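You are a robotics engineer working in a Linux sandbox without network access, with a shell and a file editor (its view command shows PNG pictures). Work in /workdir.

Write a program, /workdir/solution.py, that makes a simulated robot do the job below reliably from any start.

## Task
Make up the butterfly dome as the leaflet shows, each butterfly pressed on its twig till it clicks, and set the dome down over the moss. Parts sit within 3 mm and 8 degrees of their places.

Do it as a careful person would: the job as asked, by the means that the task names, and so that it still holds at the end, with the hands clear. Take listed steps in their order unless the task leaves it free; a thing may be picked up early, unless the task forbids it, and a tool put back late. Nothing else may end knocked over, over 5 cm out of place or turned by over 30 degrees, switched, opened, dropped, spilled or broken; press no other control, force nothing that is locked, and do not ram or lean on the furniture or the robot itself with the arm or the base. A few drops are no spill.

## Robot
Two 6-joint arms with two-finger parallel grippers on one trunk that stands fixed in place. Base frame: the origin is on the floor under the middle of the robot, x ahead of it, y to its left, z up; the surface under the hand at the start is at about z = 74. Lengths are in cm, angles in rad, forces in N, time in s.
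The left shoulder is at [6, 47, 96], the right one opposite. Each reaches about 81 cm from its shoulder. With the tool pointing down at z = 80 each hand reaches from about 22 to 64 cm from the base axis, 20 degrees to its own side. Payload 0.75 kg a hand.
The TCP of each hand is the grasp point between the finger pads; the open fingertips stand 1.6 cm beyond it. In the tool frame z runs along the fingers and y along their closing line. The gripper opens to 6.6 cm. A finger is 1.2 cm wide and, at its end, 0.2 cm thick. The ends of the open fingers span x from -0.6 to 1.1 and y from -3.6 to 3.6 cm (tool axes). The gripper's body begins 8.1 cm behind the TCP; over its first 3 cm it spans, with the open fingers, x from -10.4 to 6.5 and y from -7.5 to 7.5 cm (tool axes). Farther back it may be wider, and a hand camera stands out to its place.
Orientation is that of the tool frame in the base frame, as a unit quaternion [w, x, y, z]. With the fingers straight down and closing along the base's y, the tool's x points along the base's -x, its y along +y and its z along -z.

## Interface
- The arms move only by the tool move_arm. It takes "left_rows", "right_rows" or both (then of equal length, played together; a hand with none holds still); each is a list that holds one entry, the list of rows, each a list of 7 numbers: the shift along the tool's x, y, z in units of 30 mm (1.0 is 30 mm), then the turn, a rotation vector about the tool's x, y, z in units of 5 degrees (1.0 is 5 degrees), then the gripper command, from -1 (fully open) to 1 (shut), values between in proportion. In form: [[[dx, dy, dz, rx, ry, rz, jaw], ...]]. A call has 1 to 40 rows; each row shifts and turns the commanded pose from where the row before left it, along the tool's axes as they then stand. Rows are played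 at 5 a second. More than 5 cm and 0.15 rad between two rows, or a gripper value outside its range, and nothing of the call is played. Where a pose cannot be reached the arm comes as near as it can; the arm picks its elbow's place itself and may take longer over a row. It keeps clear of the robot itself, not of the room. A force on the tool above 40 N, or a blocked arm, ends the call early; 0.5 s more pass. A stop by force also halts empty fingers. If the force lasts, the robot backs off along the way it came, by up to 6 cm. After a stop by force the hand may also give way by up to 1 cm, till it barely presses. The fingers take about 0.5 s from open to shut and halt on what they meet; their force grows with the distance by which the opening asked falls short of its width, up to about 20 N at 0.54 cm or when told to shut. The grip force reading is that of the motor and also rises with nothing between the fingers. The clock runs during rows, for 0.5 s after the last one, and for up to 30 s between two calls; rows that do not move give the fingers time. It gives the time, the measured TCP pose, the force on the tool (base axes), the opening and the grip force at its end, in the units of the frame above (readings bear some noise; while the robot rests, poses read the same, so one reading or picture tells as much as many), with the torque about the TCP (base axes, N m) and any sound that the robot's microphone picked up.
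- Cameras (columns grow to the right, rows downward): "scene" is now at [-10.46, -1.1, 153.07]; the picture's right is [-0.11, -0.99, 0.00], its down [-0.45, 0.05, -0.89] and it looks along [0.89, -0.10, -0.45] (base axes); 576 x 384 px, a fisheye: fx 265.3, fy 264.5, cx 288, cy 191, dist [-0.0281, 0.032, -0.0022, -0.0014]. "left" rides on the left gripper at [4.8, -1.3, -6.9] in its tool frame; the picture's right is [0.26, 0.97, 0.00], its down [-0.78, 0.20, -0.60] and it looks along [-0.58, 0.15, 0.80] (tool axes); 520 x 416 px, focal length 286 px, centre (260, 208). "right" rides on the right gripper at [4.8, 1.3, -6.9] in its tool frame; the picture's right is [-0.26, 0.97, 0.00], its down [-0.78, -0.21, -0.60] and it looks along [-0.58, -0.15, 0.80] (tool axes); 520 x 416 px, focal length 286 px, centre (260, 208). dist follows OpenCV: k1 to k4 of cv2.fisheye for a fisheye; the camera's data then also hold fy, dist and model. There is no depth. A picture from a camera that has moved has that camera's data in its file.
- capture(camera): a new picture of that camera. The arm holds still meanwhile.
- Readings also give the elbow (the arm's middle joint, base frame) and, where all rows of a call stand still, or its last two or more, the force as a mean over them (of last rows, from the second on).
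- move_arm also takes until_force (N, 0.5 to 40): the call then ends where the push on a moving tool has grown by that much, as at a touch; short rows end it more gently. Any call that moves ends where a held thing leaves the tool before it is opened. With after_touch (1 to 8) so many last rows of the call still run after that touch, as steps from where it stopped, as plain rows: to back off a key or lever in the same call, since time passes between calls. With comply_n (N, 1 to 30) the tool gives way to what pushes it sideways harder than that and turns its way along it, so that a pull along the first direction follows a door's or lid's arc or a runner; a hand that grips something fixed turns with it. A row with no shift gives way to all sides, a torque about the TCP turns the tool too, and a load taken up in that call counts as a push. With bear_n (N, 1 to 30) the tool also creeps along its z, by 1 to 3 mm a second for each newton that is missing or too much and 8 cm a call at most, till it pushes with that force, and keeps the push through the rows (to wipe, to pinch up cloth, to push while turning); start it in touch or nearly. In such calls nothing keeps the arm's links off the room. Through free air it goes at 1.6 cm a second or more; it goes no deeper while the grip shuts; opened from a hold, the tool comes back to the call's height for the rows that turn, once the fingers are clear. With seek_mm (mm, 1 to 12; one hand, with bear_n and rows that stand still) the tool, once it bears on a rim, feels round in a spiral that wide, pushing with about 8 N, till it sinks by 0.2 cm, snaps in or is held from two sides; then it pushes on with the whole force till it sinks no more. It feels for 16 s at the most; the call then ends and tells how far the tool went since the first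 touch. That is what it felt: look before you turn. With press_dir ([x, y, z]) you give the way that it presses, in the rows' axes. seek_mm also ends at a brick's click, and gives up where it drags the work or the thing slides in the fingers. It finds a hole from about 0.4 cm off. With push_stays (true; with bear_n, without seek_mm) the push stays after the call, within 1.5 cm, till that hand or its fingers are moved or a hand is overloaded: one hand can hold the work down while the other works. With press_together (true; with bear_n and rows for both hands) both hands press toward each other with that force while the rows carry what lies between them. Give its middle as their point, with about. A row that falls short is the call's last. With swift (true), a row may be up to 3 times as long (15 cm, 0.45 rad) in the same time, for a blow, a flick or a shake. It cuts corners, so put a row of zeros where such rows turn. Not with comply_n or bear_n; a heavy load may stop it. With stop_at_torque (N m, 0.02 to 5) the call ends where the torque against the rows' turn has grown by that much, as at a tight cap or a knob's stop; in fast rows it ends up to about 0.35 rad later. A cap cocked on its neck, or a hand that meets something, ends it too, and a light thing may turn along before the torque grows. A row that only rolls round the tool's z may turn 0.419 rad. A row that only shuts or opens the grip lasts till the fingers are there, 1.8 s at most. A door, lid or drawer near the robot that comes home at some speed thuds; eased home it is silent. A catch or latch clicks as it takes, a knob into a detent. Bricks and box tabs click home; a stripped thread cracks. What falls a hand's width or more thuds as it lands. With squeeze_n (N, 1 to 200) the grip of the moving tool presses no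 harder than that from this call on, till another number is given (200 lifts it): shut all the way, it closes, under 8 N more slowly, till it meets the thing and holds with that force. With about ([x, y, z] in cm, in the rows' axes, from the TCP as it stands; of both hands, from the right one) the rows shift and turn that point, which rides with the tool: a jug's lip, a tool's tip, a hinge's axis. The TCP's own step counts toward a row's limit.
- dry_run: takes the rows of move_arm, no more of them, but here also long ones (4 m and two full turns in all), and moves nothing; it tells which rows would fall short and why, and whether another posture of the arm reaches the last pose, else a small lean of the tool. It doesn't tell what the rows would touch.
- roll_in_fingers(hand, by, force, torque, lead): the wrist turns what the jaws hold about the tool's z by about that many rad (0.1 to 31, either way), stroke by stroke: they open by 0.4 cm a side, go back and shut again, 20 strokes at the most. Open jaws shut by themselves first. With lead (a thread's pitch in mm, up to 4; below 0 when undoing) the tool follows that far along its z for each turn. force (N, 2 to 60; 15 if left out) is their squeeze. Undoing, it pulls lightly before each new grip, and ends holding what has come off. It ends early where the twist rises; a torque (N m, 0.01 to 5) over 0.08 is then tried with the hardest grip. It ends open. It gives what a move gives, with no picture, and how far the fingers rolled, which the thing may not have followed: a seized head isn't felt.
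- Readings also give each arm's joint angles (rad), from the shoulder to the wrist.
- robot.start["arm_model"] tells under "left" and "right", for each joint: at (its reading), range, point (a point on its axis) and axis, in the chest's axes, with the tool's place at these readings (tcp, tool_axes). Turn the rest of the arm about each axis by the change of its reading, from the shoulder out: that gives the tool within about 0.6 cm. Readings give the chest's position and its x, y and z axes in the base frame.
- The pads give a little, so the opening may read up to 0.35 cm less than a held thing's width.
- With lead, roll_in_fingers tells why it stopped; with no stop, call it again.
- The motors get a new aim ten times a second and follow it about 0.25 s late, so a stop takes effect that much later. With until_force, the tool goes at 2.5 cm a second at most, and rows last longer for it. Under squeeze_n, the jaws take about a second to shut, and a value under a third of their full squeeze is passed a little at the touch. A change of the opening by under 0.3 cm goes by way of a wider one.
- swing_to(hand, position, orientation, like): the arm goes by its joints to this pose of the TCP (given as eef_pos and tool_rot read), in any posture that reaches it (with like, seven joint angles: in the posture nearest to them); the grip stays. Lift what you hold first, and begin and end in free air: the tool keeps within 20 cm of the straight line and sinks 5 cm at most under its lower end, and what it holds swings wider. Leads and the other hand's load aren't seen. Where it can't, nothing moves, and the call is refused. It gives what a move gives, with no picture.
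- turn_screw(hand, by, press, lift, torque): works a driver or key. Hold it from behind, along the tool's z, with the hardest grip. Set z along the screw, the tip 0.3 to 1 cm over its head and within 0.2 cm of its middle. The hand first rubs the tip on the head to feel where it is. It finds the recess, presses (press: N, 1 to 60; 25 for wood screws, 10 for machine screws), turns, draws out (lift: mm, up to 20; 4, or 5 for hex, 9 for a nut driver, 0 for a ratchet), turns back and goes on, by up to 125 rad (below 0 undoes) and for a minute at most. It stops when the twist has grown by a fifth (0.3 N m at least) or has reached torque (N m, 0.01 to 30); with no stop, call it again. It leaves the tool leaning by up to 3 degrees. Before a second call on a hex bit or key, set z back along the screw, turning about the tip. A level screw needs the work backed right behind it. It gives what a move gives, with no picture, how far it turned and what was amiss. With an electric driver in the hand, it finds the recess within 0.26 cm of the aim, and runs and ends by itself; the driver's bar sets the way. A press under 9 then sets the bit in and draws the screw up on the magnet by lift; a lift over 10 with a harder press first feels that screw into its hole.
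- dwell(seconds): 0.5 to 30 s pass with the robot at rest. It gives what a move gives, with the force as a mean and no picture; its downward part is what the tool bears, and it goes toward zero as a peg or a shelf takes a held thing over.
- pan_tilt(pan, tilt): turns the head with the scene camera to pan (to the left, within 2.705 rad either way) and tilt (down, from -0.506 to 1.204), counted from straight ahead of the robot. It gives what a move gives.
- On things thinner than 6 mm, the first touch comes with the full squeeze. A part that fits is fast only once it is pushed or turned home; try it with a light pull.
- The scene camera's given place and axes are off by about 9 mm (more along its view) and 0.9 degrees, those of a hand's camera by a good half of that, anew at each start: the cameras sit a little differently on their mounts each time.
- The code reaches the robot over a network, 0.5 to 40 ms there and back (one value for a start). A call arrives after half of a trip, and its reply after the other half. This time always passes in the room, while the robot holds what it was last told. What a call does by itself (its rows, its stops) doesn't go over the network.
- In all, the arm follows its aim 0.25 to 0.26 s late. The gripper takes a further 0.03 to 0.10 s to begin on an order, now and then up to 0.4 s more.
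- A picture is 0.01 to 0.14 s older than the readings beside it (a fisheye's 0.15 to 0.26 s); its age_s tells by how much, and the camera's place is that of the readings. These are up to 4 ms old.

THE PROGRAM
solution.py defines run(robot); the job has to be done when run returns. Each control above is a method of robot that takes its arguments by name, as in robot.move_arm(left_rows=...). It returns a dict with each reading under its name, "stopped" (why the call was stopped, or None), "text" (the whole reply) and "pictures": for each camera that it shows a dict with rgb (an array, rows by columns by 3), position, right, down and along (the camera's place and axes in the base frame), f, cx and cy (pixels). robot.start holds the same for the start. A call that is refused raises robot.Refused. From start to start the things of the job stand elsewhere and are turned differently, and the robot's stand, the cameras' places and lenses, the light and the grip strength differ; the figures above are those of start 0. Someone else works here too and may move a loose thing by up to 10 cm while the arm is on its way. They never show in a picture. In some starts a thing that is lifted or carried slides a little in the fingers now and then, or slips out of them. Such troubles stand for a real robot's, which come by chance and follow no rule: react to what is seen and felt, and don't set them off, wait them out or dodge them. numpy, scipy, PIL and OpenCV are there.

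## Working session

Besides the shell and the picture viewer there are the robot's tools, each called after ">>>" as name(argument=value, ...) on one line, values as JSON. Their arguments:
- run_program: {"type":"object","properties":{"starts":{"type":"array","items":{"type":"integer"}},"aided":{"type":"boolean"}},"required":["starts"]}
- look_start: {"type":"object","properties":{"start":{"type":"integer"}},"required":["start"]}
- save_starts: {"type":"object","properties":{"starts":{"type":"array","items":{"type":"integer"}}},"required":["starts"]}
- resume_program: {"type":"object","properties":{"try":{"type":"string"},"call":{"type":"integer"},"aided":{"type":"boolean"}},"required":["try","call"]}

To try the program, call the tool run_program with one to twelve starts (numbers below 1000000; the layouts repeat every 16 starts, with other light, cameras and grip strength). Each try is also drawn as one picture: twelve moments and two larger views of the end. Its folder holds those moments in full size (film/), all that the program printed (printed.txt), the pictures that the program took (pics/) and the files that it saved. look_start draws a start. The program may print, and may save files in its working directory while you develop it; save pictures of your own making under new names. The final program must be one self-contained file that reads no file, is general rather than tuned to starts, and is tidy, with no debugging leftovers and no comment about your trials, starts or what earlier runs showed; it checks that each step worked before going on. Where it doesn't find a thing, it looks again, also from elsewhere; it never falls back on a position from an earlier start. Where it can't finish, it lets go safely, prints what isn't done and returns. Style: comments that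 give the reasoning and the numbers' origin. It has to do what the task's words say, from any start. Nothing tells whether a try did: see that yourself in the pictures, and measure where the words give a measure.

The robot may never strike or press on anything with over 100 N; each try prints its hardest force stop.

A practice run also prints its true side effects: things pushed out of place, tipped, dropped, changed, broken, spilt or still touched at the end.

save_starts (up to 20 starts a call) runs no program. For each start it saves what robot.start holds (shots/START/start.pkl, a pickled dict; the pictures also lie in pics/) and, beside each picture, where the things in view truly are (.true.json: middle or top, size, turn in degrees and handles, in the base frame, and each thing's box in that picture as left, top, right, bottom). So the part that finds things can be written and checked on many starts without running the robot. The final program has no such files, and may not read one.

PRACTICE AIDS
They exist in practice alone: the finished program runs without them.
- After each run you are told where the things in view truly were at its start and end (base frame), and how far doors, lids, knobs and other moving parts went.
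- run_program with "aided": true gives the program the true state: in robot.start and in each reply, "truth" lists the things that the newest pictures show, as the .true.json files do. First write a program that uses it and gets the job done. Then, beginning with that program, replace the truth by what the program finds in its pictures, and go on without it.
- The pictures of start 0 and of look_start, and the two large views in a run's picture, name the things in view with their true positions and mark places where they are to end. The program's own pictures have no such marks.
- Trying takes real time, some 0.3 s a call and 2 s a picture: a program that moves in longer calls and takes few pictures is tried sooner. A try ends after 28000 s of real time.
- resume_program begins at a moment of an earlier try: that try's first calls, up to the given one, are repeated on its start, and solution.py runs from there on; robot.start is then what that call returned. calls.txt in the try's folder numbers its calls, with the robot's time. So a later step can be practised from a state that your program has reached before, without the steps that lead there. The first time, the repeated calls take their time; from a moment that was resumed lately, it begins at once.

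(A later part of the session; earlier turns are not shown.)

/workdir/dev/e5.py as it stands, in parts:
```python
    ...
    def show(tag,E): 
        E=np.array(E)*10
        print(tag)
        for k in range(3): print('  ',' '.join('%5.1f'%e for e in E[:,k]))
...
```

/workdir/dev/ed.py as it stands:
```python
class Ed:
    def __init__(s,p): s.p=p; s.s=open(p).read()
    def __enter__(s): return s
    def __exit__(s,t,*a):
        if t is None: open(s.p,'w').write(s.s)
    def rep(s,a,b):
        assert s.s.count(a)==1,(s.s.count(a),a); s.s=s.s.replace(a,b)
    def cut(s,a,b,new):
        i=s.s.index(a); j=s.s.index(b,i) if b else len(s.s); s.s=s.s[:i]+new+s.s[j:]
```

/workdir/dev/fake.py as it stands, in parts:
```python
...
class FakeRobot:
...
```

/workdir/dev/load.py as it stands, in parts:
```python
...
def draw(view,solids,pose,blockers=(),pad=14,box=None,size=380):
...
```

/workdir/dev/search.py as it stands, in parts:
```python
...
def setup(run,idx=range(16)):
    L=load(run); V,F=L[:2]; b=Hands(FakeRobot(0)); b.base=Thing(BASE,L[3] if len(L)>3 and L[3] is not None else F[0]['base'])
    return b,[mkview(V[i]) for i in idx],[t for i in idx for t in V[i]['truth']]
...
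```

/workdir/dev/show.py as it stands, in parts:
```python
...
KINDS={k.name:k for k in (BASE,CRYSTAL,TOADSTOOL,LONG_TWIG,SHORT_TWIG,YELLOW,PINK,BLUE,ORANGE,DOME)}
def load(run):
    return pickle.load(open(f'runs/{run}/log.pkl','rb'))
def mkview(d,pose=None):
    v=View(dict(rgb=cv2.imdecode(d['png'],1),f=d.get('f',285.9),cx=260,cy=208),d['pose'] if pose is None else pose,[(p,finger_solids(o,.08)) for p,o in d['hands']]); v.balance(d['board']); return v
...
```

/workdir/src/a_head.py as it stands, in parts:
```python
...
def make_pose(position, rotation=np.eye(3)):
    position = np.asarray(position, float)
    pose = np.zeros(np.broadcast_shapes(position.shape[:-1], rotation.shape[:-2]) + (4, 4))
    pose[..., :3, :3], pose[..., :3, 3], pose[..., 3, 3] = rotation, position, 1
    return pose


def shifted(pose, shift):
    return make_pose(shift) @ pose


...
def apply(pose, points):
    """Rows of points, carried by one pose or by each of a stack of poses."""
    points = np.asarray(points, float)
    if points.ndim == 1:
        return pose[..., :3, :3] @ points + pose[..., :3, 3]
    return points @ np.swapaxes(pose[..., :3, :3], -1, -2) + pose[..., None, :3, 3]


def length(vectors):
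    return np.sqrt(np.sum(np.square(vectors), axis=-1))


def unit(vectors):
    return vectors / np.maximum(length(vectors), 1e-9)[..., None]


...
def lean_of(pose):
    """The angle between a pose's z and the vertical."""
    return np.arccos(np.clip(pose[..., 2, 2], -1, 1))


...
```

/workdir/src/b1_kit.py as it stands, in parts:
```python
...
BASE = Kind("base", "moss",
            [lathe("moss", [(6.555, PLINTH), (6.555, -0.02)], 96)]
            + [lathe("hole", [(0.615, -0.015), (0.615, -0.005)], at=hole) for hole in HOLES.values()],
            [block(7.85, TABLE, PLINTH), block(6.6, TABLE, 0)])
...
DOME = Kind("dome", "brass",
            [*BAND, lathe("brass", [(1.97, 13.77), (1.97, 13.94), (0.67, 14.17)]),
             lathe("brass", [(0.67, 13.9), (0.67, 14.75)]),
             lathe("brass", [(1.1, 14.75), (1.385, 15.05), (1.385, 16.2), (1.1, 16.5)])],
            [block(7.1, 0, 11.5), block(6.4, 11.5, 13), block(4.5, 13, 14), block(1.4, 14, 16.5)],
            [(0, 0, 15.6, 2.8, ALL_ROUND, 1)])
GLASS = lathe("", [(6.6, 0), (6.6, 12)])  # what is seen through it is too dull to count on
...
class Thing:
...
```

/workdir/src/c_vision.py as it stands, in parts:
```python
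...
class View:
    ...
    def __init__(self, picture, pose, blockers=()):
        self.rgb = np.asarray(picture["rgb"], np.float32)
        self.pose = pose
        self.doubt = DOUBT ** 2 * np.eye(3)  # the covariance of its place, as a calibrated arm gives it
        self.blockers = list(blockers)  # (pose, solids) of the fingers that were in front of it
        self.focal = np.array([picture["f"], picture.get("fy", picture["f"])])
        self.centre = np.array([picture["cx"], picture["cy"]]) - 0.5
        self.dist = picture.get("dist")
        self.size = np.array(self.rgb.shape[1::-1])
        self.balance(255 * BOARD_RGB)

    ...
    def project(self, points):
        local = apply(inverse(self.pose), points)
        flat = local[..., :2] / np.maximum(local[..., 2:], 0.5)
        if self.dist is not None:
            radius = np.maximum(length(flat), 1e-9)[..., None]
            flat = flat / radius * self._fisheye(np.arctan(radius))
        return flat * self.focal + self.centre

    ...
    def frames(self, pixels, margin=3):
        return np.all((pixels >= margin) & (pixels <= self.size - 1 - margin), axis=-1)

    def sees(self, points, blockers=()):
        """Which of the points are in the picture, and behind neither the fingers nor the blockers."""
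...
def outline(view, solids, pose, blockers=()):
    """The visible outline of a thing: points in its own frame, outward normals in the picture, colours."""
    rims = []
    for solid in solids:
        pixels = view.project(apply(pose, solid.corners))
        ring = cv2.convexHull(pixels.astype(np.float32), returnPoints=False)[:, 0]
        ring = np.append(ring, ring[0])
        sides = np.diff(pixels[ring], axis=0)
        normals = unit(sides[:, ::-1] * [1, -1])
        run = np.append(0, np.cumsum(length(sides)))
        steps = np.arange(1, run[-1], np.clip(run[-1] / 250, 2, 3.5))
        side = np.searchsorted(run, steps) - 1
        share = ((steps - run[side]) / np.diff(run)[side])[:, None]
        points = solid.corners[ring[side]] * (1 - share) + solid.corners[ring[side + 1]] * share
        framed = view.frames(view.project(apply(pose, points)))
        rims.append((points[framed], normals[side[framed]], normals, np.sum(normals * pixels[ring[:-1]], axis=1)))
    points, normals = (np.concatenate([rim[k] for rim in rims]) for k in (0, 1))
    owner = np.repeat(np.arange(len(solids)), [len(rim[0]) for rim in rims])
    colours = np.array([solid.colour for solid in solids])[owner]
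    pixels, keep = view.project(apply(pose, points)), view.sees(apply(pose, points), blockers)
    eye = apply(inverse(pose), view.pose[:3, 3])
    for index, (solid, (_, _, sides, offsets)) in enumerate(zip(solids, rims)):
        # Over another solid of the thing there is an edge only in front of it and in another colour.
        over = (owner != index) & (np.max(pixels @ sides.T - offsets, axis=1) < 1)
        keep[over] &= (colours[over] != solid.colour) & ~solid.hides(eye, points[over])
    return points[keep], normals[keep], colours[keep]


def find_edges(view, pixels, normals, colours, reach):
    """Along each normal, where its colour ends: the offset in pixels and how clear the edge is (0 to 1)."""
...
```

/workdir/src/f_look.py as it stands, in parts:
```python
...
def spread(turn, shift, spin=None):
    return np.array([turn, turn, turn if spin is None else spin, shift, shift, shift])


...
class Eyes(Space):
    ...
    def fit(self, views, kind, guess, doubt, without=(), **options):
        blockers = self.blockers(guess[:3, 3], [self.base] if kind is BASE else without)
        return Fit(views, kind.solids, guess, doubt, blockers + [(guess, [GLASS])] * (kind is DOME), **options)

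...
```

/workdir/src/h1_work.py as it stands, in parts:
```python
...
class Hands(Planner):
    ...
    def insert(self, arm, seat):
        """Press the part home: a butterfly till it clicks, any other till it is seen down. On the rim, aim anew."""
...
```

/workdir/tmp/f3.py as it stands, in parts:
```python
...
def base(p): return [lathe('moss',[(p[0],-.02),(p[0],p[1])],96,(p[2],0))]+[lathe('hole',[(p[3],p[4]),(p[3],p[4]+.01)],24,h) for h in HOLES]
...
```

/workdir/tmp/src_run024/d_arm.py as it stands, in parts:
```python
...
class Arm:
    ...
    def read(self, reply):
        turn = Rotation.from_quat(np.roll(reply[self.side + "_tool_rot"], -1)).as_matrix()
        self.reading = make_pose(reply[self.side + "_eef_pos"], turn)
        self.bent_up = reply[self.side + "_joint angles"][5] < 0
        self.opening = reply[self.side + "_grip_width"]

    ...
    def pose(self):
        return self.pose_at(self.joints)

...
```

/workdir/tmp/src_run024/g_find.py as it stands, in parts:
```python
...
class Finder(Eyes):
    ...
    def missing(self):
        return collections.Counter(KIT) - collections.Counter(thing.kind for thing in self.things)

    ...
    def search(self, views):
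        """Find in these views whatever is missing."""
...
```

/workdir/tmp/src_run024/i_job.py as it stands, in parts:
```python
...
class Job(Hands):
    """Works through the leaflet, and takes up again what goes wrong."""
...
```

```bash
cd /workdir && sed -i 's/self.doubt = DOUBT \*\* 2/self.doubt = 0.2 ** 2/' src/c_vision.py && cat > tmp/t5.py <<'E'
import sys; sys.argv=sys.argv[:1]
exec(open('dev/search.py').read())
rows=[]; ims=[]
for run in ['022_start%d'%n for n in (11,12,13,18,20,21,22,25,26,35,39,47)]:
    b,views,T=setup(run); shift=b.base.pose[:3,3]-[t['centre'] for t in T if 'mossy' in t['name']][0]-[0,0,1.1]
    P=make_pose(np.array([t['centre'] for t in T if t['name']=='clear dome'][0])+shift-[0,0,8.25])
    vs=[v for v in views if v.sees(apply(P,DOME.mark)[None])[0] or v.sees(P[None,:3,3])[0]]
    f=b.fit(vs,DOME,P,spread(.003,.3),reaches=(4,3,2,2)); print(run,f.shares,f.counts,(f.pose-P)[:3,3])
    for v,d in zip(vs,f.drifts):
        Q=shifted(f.pose,d); pts,n,c=outline(v,DOME.solids,Q,[(Q,[GLASS])])
        if not len(pts): continue
        w=apply(Q,pts); g,cl=find_edges(v,v.project(w),n,c,2); r=v.pose[:3,3]-w; s=c=='band'
        rows+=list(np.c_[np.degrees(np.arcsin(unit(r)[:,2])),length(r),(cl>.3)&(np.abs(g)<1.3),np.sum(unit(r)*unit(pts*[1,1,0]),1)][s])
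        if run=='022_start20': ims.append(draw(v,DOME.solids,Q,[(Q,[GLASS])],size=300))
R=np.array(rows)
for e in range(20,90,7): print(e,*['%.2f(%4d)'%(R[s,2].mean() if s.any() else 0,s.sum()) for lo in (-1,0,.15,.3,.45,.6) for s in [(R[:,0]>=e)&(R[:,0]<e+7)&(R[:,3]>lo)&(R[:,3]<=max(lo+.15,0)+(lo>.5))]])
ims=ims[:8]
while len(ims)%4: ims.append(ims[0]*0)
cv2.imwrite('tmp/show.png',np.vstack([np.hstack(ims[i:i+4]) for i in range(0,len(ims),4)])[...,::-1])
E
OMP_NUM_THREADS=1 python3 tmp/t5.py
```

```text
022_start11 [0.32 0.38 0.4  0.   0.   0.39 0.   0.3  0.48] [134 111  68  65 164 148 140 205 220] [-0.11 -0.04 -0.18]
022_start12 [0.33 0.33 0.02 0.38 0.3  0.18] [123  99  58 154 208 130] [-0.12 -0.03 -0.1 ]
022_start13 [0.41 0.4  0.   0.   0.35 0.28 0.12] [128 102  65 108 167 204 136] [-0.37 -0.17 -0.03]
022_start18 [0.36 0.3  0.   0.   0.   0.32 0.54] [140 148  63 122 101 204 217] [-0.17  0.08 -0.02]
022_start20 [0.39 0.41 0.   0.   0.09 0.01 0.01 0.  ] [150 121  55 103 100 150 192 191] [ 0.16 -0.09 -0.18]
022_start21 [0.44 0.38 0.   0.   0.67 0.02 0.23 0.33 0.57] [128 127  46  36 108  60 181 206 195] [-0.01  0.13  0.05]
022_start22 [0.36 0.37 0.   0.   0.   0.29 0.57] [152 124  66  81 103 201 191] [-0.25 -0.01 -0.1 ]
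022_start25 [0.47 0.45 0.   0.   0.35 0.32 0.6 ] [133 115  64 105 184 200 189] [ 0.12  0.14 -0.08]
022_start26 [0.35 0.38 0.   0.   0.31 0.3  0.58] [141 107  67 141 112 206 197] [-0.15 -0.02 -0.07]
022_start35 [0.38 0.32 0.   0.37 0.41 0.19 0.3  0.54] [138 117  64 137 141 175 210 213] [ 0.   -0.01 -0.11]
022_start39 [0.39 0.41 0.   0.23 0.2  0.29 0.58] [145 102  66  79 166 198 194] [ 0.32  0.12 -0.1 ]
022_start47 [0.34 0.37 0.   0.03 0.42 0.3  0.19] [113 106  35 125 137 205 167] [-0.05 -0.09 -0.16]
20 0.00(   0) 0.00(   0) 0.00(   0) 0.00(   0) 0.00(   0) 0.00(   0)
27 0.10(  71) 0.00(   3) 0.00(  22) 0.00(  24) 0.00(  13) 0.00(  28)
34 0.01(  97) 0.00(  39) 0.00( 120) 0.00( 216) 0.00( 259) 0.00( 938)
41 0.00(   2) 0.00(  11) 0.00(  28) 0.01(  99) 0.05( 337) 0.08( 759)
48 0.00( 126) 0.00(  26) 0.00(  56) 0.00(   8) 0.00(   0) 0.00(  39)
55 0.00( 176) 0.00( 136) 0.00( 245) 0.01( 300) 0.01( 358) 0.00(   0)
62 0.00( 356) 0.00( 261) 0.00( 228) 0.06( 867) 0.00(  15) 0.00(   0)
69 0.00(   0) 0.00( 281) 0.00(1183) 0.00(  54) 0.00(   0) 0.00(   0)
76 0.00(   0) 0.00(   0) 0.00(  57) 0.00(   0) 0.00(   0) 0.00(   0)
83 0.00(   0) 0.00(   0) 0.00(   0) 0.00(   0) 0.00(   0) 0.00(   0)
```

View /workdir/tmp/show.png

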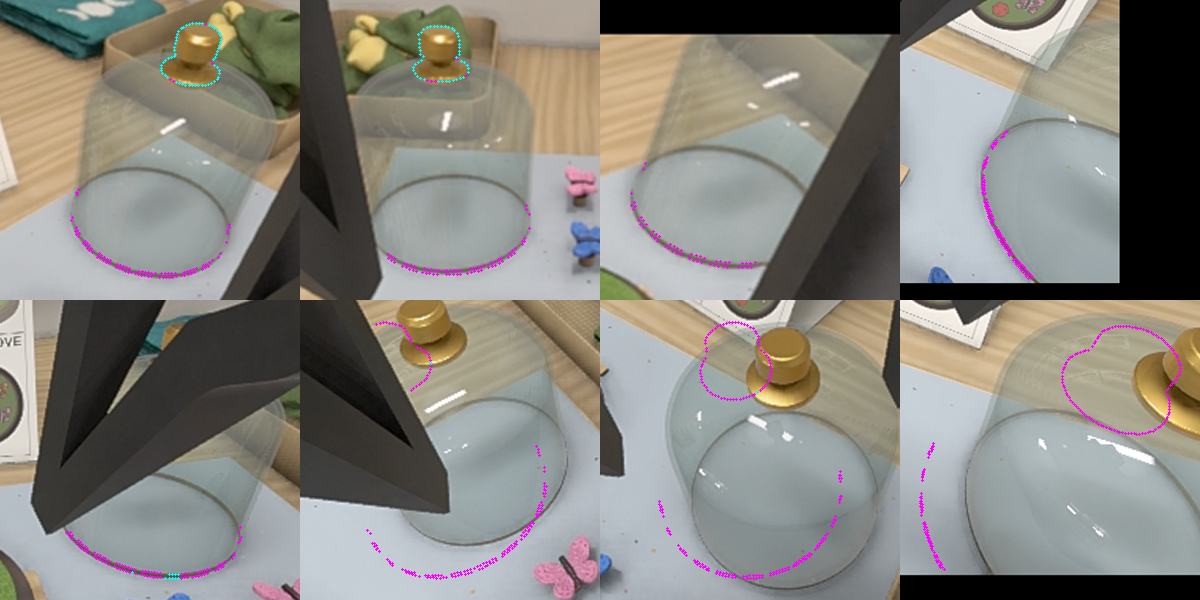

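```bash
cd /workdir && python3 - <<'E'
import sys; sys.path.insert(0,'dev')
from ed import Ed
with Ed('src/c_vision.py') as e:
    e.rep('''        framed = view.frames(view.project(apply(pose, points)))
        rims.append((points[framed], normals[side[framed]], normals,''','''        breadth = 2 * cv2.contourArea(pixels[ring].astype(np.float32)) / (run[-1] + 1e-9)
        shown = view.frames(view.project(apply(pose, points))) & (breadth > 2.2)  # a thinner piece is only a blur
        rims.append((points[shown], normals[side[shown]], normals,''')
E
cat > dev/rehunt.py <<'E'
# replay the later searches of aided runs: what is found against the truth
import sys; args=sys.argv[1:]; sys.argv=sys.argv[:1]; RUNS=args
exec(open('dev/show.py').read()); from fake import *
import re
def hunts(run):
    V,F=load(run)[:2]; L=open(f'runs/{run}/trace.txt').read().split('\n'); fi=None; lost=[]; done=set()
    for j,l in enumerate(L):
        m=re.match(r'\d+\s+fit (\d+) ',l)
        if m: fi=int(m[1])
        m=re.match(r'(\d+) SEARCH \[([^\]]*)\]',l)
        if m and fi is not None:
            idx=[int(x) for x in m[2].split(',') if x.strip()]
            if not(L[j+1].split()[1:2]==['found'] or len(idx) in(5,6)): continue
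            f=F[fi]; b=Job(FakeRobot(0)); b.base=Thing(BASE,f['base']); b.things=[Thing(KINDS[n],p) for n,p in f['others']]
            if f['kind']!='dome': continue
            b.things.append(Thing(DOME,f['pose'])); T=[t for i in idx for t in V[i]['truth']]
            tb=[t['centre'] for v in V[:idx[-1]] for t in v['truth'] if 'mossy' in t['name']][-1]; shift=b.base.pose[:3,3]-tb-[0,0,1.1]
            T=list({(t['name'],*np.round(t['centre'])):t for t in T if any(k.name in t['name'] for k in b.missing()) and 'board' not in t['name'] and 'leaf' not in t['name'] and all(length(centre(x)-shift-t['centre'])>1.2 for x in b.things)}.values())
            key=str([(t['name'],t['centre']) for t in T])
            if key in done and len(idx)<=3 and j%3: continue
            done.add(key); yield m[1],b,[mkview(V[i]) for i in idx],T,shift
def centre(t): return apply(t.pose,(t.kind.corners.min(0)+t.kind.corners.max(0))/2)
if __name__=='__main__':
  for run in RUNS:
    for t0,b,views,T,shift in hunts(run):
        had=list(b.things); b.search(views); out=[]
        for th in b.things[len(had):]:
            t=min(T,key=lambda t:length(centre(th)-shift-t['centre']),default=None)
            if not t: out.append('FALSE '+th.kind.name); continue
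            T.remove(t); out.append('%s%s %.0fmm %.0f/%d yaw %.0f/%.0f z%.1f'%(th.kind.name[:5],'' if th.kind.name in t['name'] else ' WRONG',10*length(centre(th)-shift-t['centre']),np.degrees(lean_of(th.pose)),t['tilt'],np.degrees(np.arctan2(-th.pose[1,1],-th.pose[0,1])),t['yaw'],t['centre'][2]))
        print(run[-2:],t0,len(views),' | '.join(out),*['MISSED %s %s %d'%(t['name'][:5],np.array(t['centre'])+shift-b.base.pose[:3,3],t['tilt']) for t in T],flush=True)
E
export OMP_NUM_THREADS=1; python3 tmp/t4.py | tail -1;  (python3 dev/rehunt.py 023_start{48,49,50,51,52,54} 022_start22 > tmp/h1.txt 2>&1) & python3 dev/rehunt.py 023_start{56,57,58,59,62,63} 022_start47 > tmp/h2.txt 2>&1; wait; cat tmp/h1.txt tmp/h2.txt | cut -c1-150
```

```text
50 [-0.03  0.01 -0.05] [0.12 0.15 0.14] [0.08 0.09 0.08]
48 264 3 short 5mm 87/91 yaw 166/-12 z75.7
48 459 3 long  9mm 82/80 yaw -43/-46 z76.4
48 546 3 long  7mm 78/78 yaw 77/73 z76.5
48 595 3 long  43mm 99/90 yaw -101/-50 z75.7
48 726 6 long  164mm 91/83 yaw -91/-132 z76.1
48 817 3 long  5mm 96/90 yaw 87/-93 z75.7 MISSED long  [ 7.2 13.7 -1.7] 90
48 1088 6 pink  2mm 35/51 yaw -72/-80 z76.2
48 1162 3 pink  6mm 39/40 yaw -54/-55 z76.2
48 1186 3 pink  5mm 39/40 yaw -55/-55 z76.2
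48 1210 3 pink  5mm 39/40 yaw -55/-55 z76.2
48 1234 3 pink  6mm 38/40 yaw -55/-55 z76.2
48 1258 3 pink  6mm 39/40 yaw -54/-55 z76.2
48 1282 3 pink  5mm 39/40 yaw -55/-55 z76.2
48 1306 3 pink  6mm 39/40 yaw -56/-55 z76.2
48 1330 3 pink  5mm 39/40 yaw -54/-55 z76.2
49 256 3 short 4mm 87/91 yaw -166/-161 z75.7
49 432 3 long  3mm 94/98 yaw 68/-117 z76.2
49 509 3 long  1mm 90/90 yaw 69/-111 z75.7
49 642 6  MISSED long  [-23.7  26.7 -76.8] 90
49 934 3 long  6mm 102/98 yaw -114/-117 z76.2 MISSED long  [-23.7  26.7 -76.8] 90
49 959 6 long  3mm 98/98 yaw 66/-117 z76.2 MISSED long  [-23.7  26.7 -76.8] 90
49 1311 3 long  5mm 90/90 yaw 111/111 z75.7 MISSED long  [-23.7  26.7 -76.8] 90
49 1340 6  MISSED long  [-23.7  26.7 -76.8] 90 MISSED long  [ 1.2 11.  -1.7] 90
49 1522 24 long  2mm 90/90 yaw -69/111 z75.7 | long  847mm 90/90 yaw 90/-47 z0.6
49 1611 3 long  2mm 90/90 yaw 119/120 z75.7 MISSED long  [-23.7  26.7 -76.8] 90
49 1712 3 long  5mm 89/90 yaw 117/117 z75.7 MISSED long  [-23.7  26.7 -76.8] 90
49 1818 3 long  4mm 90/90 yaw 75/-105 z75.7 MISSED long  [-23.7  26.7 -76.8] 90
49 1915 3 long  2mm 90/90 yaw 93/94 z75.7 MISSED long  [-23.7  26.7 -76.8] 90
50 264 3 short 3mm 91/91 yaw -27/-26 z74.6
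50 393 6  MISSED short [-4.3 15.4 -0.3] 91
50 421 9 short 2mm 91/91 yaw 11/-170 z77.1
50 558 6 short 4mm 95/91 yaw 10/-175 z75.7
50 795 3 long  2mm 90/90 yaw 74/74 z75.7
50 882 3 long  2mm 90/97 yaw 144/-36 z76.2
50 980 3 long  17mm 91/90 yaw 87/-88 z75.7 MISSED long  [-9.2 10.2 -1.7] 90
50 1045 3 long  88mm 83/90 yaw -91/144 z75.7
50 1274 6 pink  6mm 170/177 yaw 47/28 z75.9
50 1426 3 pink  3mm 60/177 yaw -138/60 z75.9
50 1476 3 pink  8mm 0/177 yaw -122/59 z75.9
50 1678 3 pink  4mm 0/0 yaw 73/74 z76.0
51 297 6  MISSED short [ 3.2 13.5 -0.7] 65
51 384 15 short 2mm 64/65 yaw 16/-165 z76.7
51 732 6 pink  9mm 176/177 yaw -35/-36 z75.9
51 761 3 pink  2mm 177/177 yaw -35/-36 z75.9
51 786 3 pink  2mm 177/177 yaw -35/-36 z75.9
51 812 3 pink  2mm 178/177 yaw -35/-36 z75.9
51 838 3 pink  2mm 177/177 yaw -35/-36 z75.9
51 864 3 pink  3mm 177/177 yaw -35/-36 z75.9
51 888 3 pink  2mm 178/177 yaw -35/-36 z75.9
51 914 3 pink  3mm 176/177 yaw -35/-36 z75.9
51 940 3 pink  3mm 177/177 yaw -35/-36 z75.9
52 289 6  MISSED short [-13.6  11.6  -1.7] 91
52 320 9 short 3mm 90/91 yaw 176/-171 z75.7
52 589 3 pink  21mm 52/51 yaw -52/-58 z76.2
54 500 3 pink  1mm 56/57 yaw -57/-57 z76.1
22 1105 3 orang 2mm 56/57 yaw -58/-57 z76.1
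56 474 6 pink  4mm 0/0 yaw -89/-89 z77.0
56 607 6 pink  6mm 0/10 yaw -88/-84 z76.1
56 726 3 pink  2mm 0/9 yaw -96/-97 z78.5
56 816 3 pink  1mm 57/57 yaw -83/-81 z76.1
57 299 6 short 3mm 91/91 yaw 9/-175 z77.1
57 414 3 short 10mm 89/91 yaw 180/3 z74.6
57 550 6 short 226mm 80/63 yaw -7/-152 z76.7
57 724 3 short 5mm 91/91 yaw -176/3 z74.6 | short 232mm 74/64 yaw -4/-152 z76.7
57 750 6 short 6mm 90/91 yaw -176/3 z74.6 MISSED short [-3.3 13.6 -0.7] 64
57 784 9 short 2mm 91/91 yaw -175/3 z74.6 | short 132mm 0/64 yaw -84/-152 z76.7
57 894 3 short 15mm 85/64 yaw -19/-152 z76.7
57 976 3  MISSED short [-11.6   6.5  -0.8] 115
57 1176 3 pink  20mm 0/4 yaw -91/-90 z76.0
57 1284 3 pink  18mm 54/57 yaw -72/-74 z76.1
57 1392 3 pink  7mm 56/57 yaw 103/103 z76.1
58 263 3 short 7mm 81/82 yaw -57/-64 z76.0
58 472 3  MISSED long  [-1.1 21.2 -1.7] 90
58 690 6 pink  2mm 176/177 yaw -76/-75 z75.9
58 943 6 pink  4mm 175/177 yaw -78/-78 z75.9
58 1041 3 pink  10mm 160/177 yaw 102/-53 z75.9
58 1072 3 pink  4mm 176/177 yaw 115/-53 z75.9
59 425 3 pink  7mm 38/40 yaw -100/-101 z76.2
59 528 3 pink  2mm 55/57 yaw -112/-111 z76.1
62 459 3 pink  3mm 0/0 yaw -3/-3 z76.0
62 540 3 pink  6mm 0/0 yaw -10/-11 z76.0
62 620 3 pink  3mm 56/57 yaw -57/-57 z76.1
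62 696 3 pink  9mm 0/177 yaw 126/-54 z75.9
62 792 3 pink  3mm 175/177 yaw -32/-32 z75.9
62 820 3 pink  3mm 177/177 yaw -32/-32 z75.9
62 846 3 pink  1mm 177/177 yaw -33/-32 z75.9
62 873 3 pink  3mm 178/177 yaw -32/-32 z75.9
62 899 3 pink  2mm 177/177 yaw -32/-32 z75.9
63 350 3 long  4mm 90/90 yaw -60/-60 z75.7
63 582 6 pink  5mm 172/177 yaw -88/-16 z75.9
63 669 3 pink  17mm 45/177 yaw 69/78 z75.9
63 769 3 pink  14mm 48/177 yaw -102/78 z75.9
63 817 3 pink  4mm 172/177 yaw 83/82 z75.9
63 907 3 pink  12mm 45/57 yaw 39/13 z76.1
63 989 3 pink  5mm 175/177 yaw 14/15 z75.9
47 548 3 long  2mm 0/0 yaw -96/-90 z79.9
47 716 3 long  10mm 84/90 yaw -29/-31 z75.7
47 829 3 long  5mm 89/90 yaw 49/-129 z75.7
47 1727 3 blue  5mm 0/0 yaw 48/48 z76.0
47 1994 3 blue  3mm 0/0 yaw -50/-50 z76.0
47 2442 3 blue  4mm 0/0 yaw -151/-151 z76.0
47 2697 3 blue  5mm 69/47 yaw 48/-91 z78.6
47 2879 6  MISSED blue  [1.6 1.7 1.2] 47
47 2909 9 blue  1mm 45/47 yaw -92/-91 z78.6
47 2968 6  MISSED blue  [1.6 1.7 1.2] 47
47 2997 9 blue  1mm 37/47 yaw -90/-91 z78.6
47 3055 6  MISSED blue  [1.6 1.7 1.2] 47
47 3111 12 blue  3mm 44/47 yaw -86/-91 z78.6
47 3172 6  MISSED blue  [1.6 1.7 1.2] 47
47 3201 9 blue  1mm 42/47 yaw -93/-91 z78.6
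47 3238 3 blue  2mm 42/47 yaw -97/-91 z78.6
47 3355 6  MISSED blue  [1.6 1.7 1.2] 47
47 3384 9 blue  1mm 41/47 yaw -91/-91 z78.6
```

```bash
cd /workdir && wc -l src/*.py
```

```text
  117 src/a_head.py
   31 src/b0_solid.py
  136 src/b1_kit.py
  218 src/c_vision.py
  224 src/d_arm.py
  132 src/e_space.py
  191 src/f_look.py
  125 src/g_find.py
  147 src/h0_plan.py
  216 src/h1_work.py
  164 src/i_job.py
 1701 total
```

```bash
cd /workdir && cat src/a_head.py src/b0_solid.py src/b1_kit.py
```

```text
"""Make up the butterfly dome as its leaflet shows.

Leaflet: (2) the crystal into the rear hole, the toadstools into the middle and the front one;
(3) the long twigs into the rear pair of holes, the short ones into the front pair; (4) yellow
and pink onto the short twigs; (5) blue and orange onto the long ones, all heads to the rear;
(6) the dome over the moss.

The arms are read a centimetre and some degrees wrong, and the pegs need a millimetre. So each arm
is first calibrated on the base, and each part is then placed by eye: its outline and that of its
place are fitted in the same pictures, one by the carrying hand and one, from the side, by the other.

Lengths are in cm and angles in rad. A pose is a 4 x 4 matrix, in the base frame unless said otherwise.
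"""
import collections
import contextlib
import itertools

import cv2
import numpy as np
from scipy.linalg import block_diag
from scipy.optimize import least_squares
from scipy.spatial import ConvexHull
from scipy.spatial.transform import Rotation

DEG = np.pi / 180
UP = np.array([0.0, 0.0, 1.0])


class Failed(Exception):
    """A step did not work; the message says how."""


class Unreachable(Failed):
    """A hand can't get to where it would have to be, and has not moved."""


# ---------------------------------------------------------------- poses

def rot(vector):
    return Rotation.from_rotvec(vector).as_matrix()


def rotvec(matrix):
    return Rotation.from_matrix(matrix).as_rotvec()


def about(axis, angle):
    """Rotation matrices about coordinate axis 0, 1 or 2, for one angle or an array of them."""
    cos, sin = np.cos(angle), np.sin(angle)
    i, j = (axis + 1) % 3, (axis + 2) % 3
    matrix = np.zeros(np.shape(angle) + (3, 3))
    matrix[..., axis, axis] = 1
    matrix[..., i, i], matrix[..., i, j], matrix[..., j, i], matrix[..., j, j] = cos, -sin, sin, cos
    return matrix


def make_pose(position, rotation=np.eye(3)):
    position = np.asarray(position, float)
    pose = np.zeros(np.broadcast_shapes(position.shape[:-1], rotation.shape[:-2]) + (4, 4))
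    pose[..., :3, :3], pose[..., :3, 3], pose[..., 3, 3] = rotation, position, 1
    return pose


def shifted(pose, shift):
    return make_pose(shift) @ pose


def turned(pose, rotation, pivot):
    return make_pose(pivot - rotation @ pivot, rotation) @ pose


def apply(pose, points):
    """Rows of points, carried by one pose or by each of a stack of poses."""
    points = np.asarray(points, float)
    if points.ndim == 1:
        return pose[..., :3, :3] @ points + pose[..., :3, 3]
    return points @ np.swapaxes(pose[..., :3, :3], -1, -2) + pose[..., None, :3, 3]


def length(vectors):
    return np.sqrt(np.sum(np.square(vectors), axis=-1))


def unit(vectors):
    return vectors / np.maximum(length(vectors), 1e-9)[..., None]


def wrap(angle, period=2 * np.pi):
    return (angle + period / 2) % period - period / 2


def lean_of(pose):
    """The angle between a pose's z and the vertical."""
    return np.arccos(np.clip(pose[..., 2, 2], -1, 1))


def swing(a, b):
    """The shortest rotation that takes unit vector a to b."""
    axis = np.cross(a, b)
    if length(axis) < 1e-6:
        axis = np.cross(a, np.eye(3)[np.argmin(np.abs(a))])
    return rot(unit(axis) * np.arccos(np.clip(a @ b, -1, 1)))


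def aligned(pose, other):
    """A pose, brought onto the other's origin and z axis with the least turn."""
    return make_pose(other[:3, 3], swing(pose[:3, 2], other[:3, 2]) @ pose[:3, :3])


def yaw_of(pose):
    """The heading of a pose's x, once the pose is set upright."""
    x = swing(pose[:3, 2], UP) @ pose[:3, 0]
    return np.arctan2(x[1], x[0])


inverse = np.linalg.inv


# ---------------------------------------------------------------- shapes

class Solid:
    """A convex piece of a thing, of one colour."""

    def __init__(self, colour, corners):
        self.colour = colour
        self.corners = np.array(corners, float)
        self.planes = np.unique(ConvexHull(self.corners).equations.round(4), axis=0)
        self.middle = (self.corners.min(0) + self.corners.max(0)) / 2
        self.radius = length(self.corners - self.middle).max()

    def hides(self, eye, points):
        """Which points lie in or behind this solid, seen from the eye."""
        hidden = length(np.cross(unit(points - eye), self.middle - eye)) < self.radius
        if hidden.any():
            start = self.planes[:, :3] @ eye + self.planes[:, 3]
            rate = (points[hidden] - eye) @ self.planes[:, :3].T + 1e-12
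            crossing = -start / rate
            enter = np.max(np.where(rate < 0, crossing, 0), axis=1)
            leave = np.min(np.where(rate > 0, crossing, 1), axis=1)
            hidden[hidden] = enter < np.minimum(leave, 1)
        return hidden


def lathe(colour, profile, sides=24, at=(0, 0)):
    """A solid of revolution about z from (radius, height) pairs."""
    angles = np.arange(sides) * 2 * np.pi / sides
    return Solid(colour, [(at[0] + r * np.cos(a), at[1] + r * np.sin(a), z) for r, z in profile for a in angles])



def block(radius, bottom, top, half=(0, 0), at=(0, 0)):
    """What the hands keep out of: an upright cylinder or, with `half` its half sides, a rounded box."""
    return np.array([*at, (bottom + top) / 2, *half, (top - bottom) / 2, radius])


def block_gap(shape, points):
    """How far points, given in the block's frame, lie outside it (negative: inside)."""
    beyond = np.abs(points - shape[:3]) - shape[3:6]
    side = length(np.maximum(beyond[..., :2], 0)) - shape[6]
    return np.where((side > 0) & (beyond[..., 2] > 0), np.hypot(side, beyond[..., 2]), np.maximum(side, beyond[..., 2]))


def block_solid(shape):
    turns = (np.arange(16) + 0.5) * np.pi / 8
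    round_ = np.stack([np.cos(turns), np.sin(turns)], axis=1)
    return Solid("", [shape[:3] + [x, y, z] for x, y in round_ * shape[6] + np.sign(round_) * shape[3:5]
                      for z in (-shape[5], shape[5])])


# ---------------------------------------------------------------- the kit
# Its sizes were measured by fitting outlines to close pictures. A part's origin is the middle
# of its foot and its z points up. The base's origin is the middle of the moss's top, x to the rear.

TABLE_Z = 74.0  # given with the task
BOARD, TABLE, PLINTH = -2.4, -3.5, -0.8  # their tops, from the top of the moss
BOARD_AT, BOARD_HALF = np.array([-1.0, 0.0]), np.array([16.0, 33.0])
HOLES = {"rear": (5.0, 0), "middle": (-0.2, 0), "front": (-4.7, 0), "rear left": (2.5, 3.1),
         "rear right": (2.5, -3.1), "front left": (-2.1, 3.4), "front right": (-2.1, -3.4)}
PEG, PIN, SOCKET = 1.2, 0.8, 0.7  # the length of a peg and of a twig's pin, and how deep that goes into a butterfly


class Kind:
    """A sort of thing: its looks, its bulk, where it is gripped and how it can rest.

    `grips` holds (x, y, z, width, headings, liking), with the tool's headings that put the pads on good faces.
    `steady` are the ways to set it down, and `tumbled` the other ways it may come to rest; each is (lean, spin),
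    for spun about its z and then leant about y. All these angles are degrees.
    """

    def __init__(self, name, colour, solids, blocks, grips=(), steady=((0, 0),), tumbled=(), symmetry=0):
        self.name, self.colour, self.solids, self.blocks, self.grips = name, colour, solids, blocks, grips
        self.rests = [about(1, lean * DEG) @ about(2, spin * DEG) for lean, spin in (*steady, *tumbled)]
        self.steady = self.rests[:len(steady)]
        self.symmetry = symmetry  # the turn after which it looks the same, 0 if it is round
        self.corners = np.concatenate([solid.corners for solid in solids])
        self.height = self.corners[:, 2].max()
        self.patch = np.concatenate([solid.corners for solid in solids if solid.colour == colour])
        self.mark = (self.patch.min(0) + self.patch.max(0)) / 2  # the middle of its main colour


ALL_ROUND = range(0, 360, 10)


def twig(name, height):
    top = height - PIN
    solids = [lathe("bark", [(0.4, 0), (0.4, PEG)]), lathe("bark", [(0.645, PEG), (0.595, top)]),
              lathe("brass", [(0.3, top), (0.3, height - 0.2), (0.15, height)])]
    # Held low, it swings less in the fingers, and the hand's camera has its foot in view.
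    grips = [(0, 0, top - down, 1.3, ALL_ROUND, 0.82 + 0.08 * down) for down in (0.9, 1.8, 3.2) if top - down > 3]
    return Kind(name, "bark", solids, [block(0.66, 0, height)], grips, [(90, 0)], [(0, 0)])


def end_for_end(kind):
    """The pose, in a twig's own frame, that swaps its peg and its pin."""
    return make_pose((kind.height - PIN + PEG) * UP, about(1, np.pi))


def butterfly(colour):
    """The head points along x. The wings are egg-shaped plates, 0.36 thick, that rise by 0.24 rad."""
    turn = np.arange(24) * np.pi / 12
    solids = [lathe("black", [(0.72, 0), (0.72, 0.98)]),
              Solid("black", [(x, r * np.cos(a), 1.42 + r * np.sin(a))
                              for x, r in ((-1.05, 0.1), (0.3, 0.23), (1.0, 0.13)) for a in turn[::3]])]
    for middle, long, wide, heading, egg in (((0.587, 1.157), 1.027, 0.667, 0.87, 0),
                                             ((-0.694, 0.832), 0.754, 0.623, 2.424, 0.27)):
        edge = np.stack([long * np.cos(turn), wide * np.sin(turn) * (1 + egg * np.cos(turn))], axis=1)
        edge = edge @ about(2, heading)[:2, :2].T + middle
        solids += [Solid(colour, [(x, side * (y - 0.043 * face), 1.065 + 0.244 * y + 0.175 * face)
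                                  for x, y in edge for face in (-1, 1)]) for side in (-1, 1)]
    # From a fore wing to the opposite hind wing the grip passes over the socket, so a push doesn't tip it.
    grips = [(0.13, -0.2 * side, 1.3, 4.1, (33 * side, -147 * side), 1) for side in (-1, 1)]
    # To set a fallen one up again: by the two wings that point up, or by the socket.
    grips += [(0.9, 0, 1.5, 4.15, (0, 180), 0.5), (-0.75, 0, 1.45, 3.2, (0, 180), 0.5), (0, 0, 0, 1.45, (0, 180), 0.5)]
    grips += [(0, 1.15 * side, 1.35, 2.85, (90, -90), 0.5) for side in (-1, 1)]
    blocks = [block(0.72, 0, 1), block(0.6, 0.9, 1.8, (0.85, 1.45), (0.05, 0))]
    tumbled = (55, 0), (55, 180), (50, 105), (50, -105), (180, 0)
    return Kind(colour + " butterfly", colour, solids, blocks, grips, tumbled=tumbled, symmetry=360)


BASE = Kind("base", "moss",
            [lathe("moss", [(6.555, PLINTH), (6.555, -0.02)], 96)]
            + [lathe("hole", [(0.615, -0.015), (0.615, -0.005)], at=hole) for hole in HOLES.values()],
            [block(7.85, TABLE, PLINTH), block(6.6, TABLE, 0)])
CRYSTAL = Kind("crystal", "purple",
               [lathe("purple", [(0.4, 0), (0.4, PEG)]), lathe("purple", [(0.79, PEG), (0.925, 4.06), (0, 5.4)], 6)],
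               [block(0.93, 0, 5.4)],
               [(0, 0, 3.2, 1.6, range(0, 360, 60), 1), (0, 0, 3.2, 1.8, range(30, 360, 60), 0.6),
                (0, 0, 3.2, 1.7, range(15, 360, 30), 0.5)],  # across its flats, across its edges, and in between
               [(0, 0), (87, 30)], symmetry=60)
TOADSTOOL = Kind("toadstool", "red",
                 [lathe("cream", [(0.4, 0), (0.4, 1.28)]), lathe("cream", [(0.68, 1.28), (0.51, 2.57)]),
                  lathe("red", [(1.13, 2.57), (1.18, 2.77), (1.2, 3.3), (1.05, 3.7), (0.79, 4.0), (0.25, 4.27)])],
                 [block(0.68, 0, 2.5), block(1.22, 2.5, 3.7), block(0.9, 3.7, 4.2)],
                 [(0, 0, 3.0, 2.4, ALL_ROUND, 1), (0, 0, 3.4, 2.4, ALL_ROUND, 0.6)],
                 [(0, 0), (75, 0)], [(94, 0), (135, 0), (180, 0)])
LONG_TWIG, SHORT_TWIG = twig("long twig", 9.4), twig("short twig", 6.0)
YELLOW, PINK, BLUE, ORANGE = (butterfly(colour) for colour in ("yellow", "pink", "blue", "orange"))
# Of the dome only the brass shows well: the band round its rim, here in 24 convex pieces, and its knob.
BAND = [Solid("band", [(7.1 * np.cos(a), 7.1 * np.sin(a), z) for a in np.radians(start + np.arange(0, 16, 5))
                       for z in (0, 0.4)]) for start in range(0, 360, 15)]
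DOME = Kind("dome", "brass",
            [*BAND, lathe("brass", [(1.97, 13.77), (1.97, 13.94), (0.67, 14.17)]),
             lathe("brass", [(0.67, 13.9), (0.67, 14.75)]),
             lathe("brass", [(1.1, 14.75), (1.385, 15.05), (1.385, 16.2), (1.1, 16.5)])],
            [block(7.1, 0, 11.5), block(6.4, 11.5, 13), block(4.5, 13, 14), block(1.4, 14, 16.5)],
            [(0, 0, 15.6, 2.8, ALL_ROUND, 1)])
GLASS = lathe("", [(6.6, 0), (6.6, 12)])  # what is seen through it is too dull to count on
# In the base's frame: the two racks and four studs, the cleats round the base, the board and the table.
HOLDERS = [block(0.3, BOARD, -1.1, (11.7, 1.2), (-1.5, 16)), block(0.3, BOARD, -1.1, (9, 1.2), (-2, 25))]
HOLDERS += [block(0.7, BOARD, -1.4, at=(x, y)) for x in (-12, -4.5) for y in (-15, -23.5)]
CLEATS = block(1, BOARD, -1.6, (8.2, 8.2))
GROUND = [block(0.1, -50, BOARD, BOARD_HALF, BOARD_AT), block(200, -50, TABLE)]
# Behind the board the leaflet leans back, 27 high; beside the board are baskets, 10 high.
SURROUNDINGS = [block(1, -50, 7, (10, 60), (31, 0)), block(1, -50, 24, (10, 60), (35, 0)),
                block(1, -50, 6, (12, 12), (18, 51)), block(1, -50, 6, (12, 12), (18, -51))]


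class Thing:
    def __init__(self, kind, pose):
        self.kind, self.pose = kind, pose

    @property
    def mark(self):
        return apply(self.pose, self.kind.mark)
```

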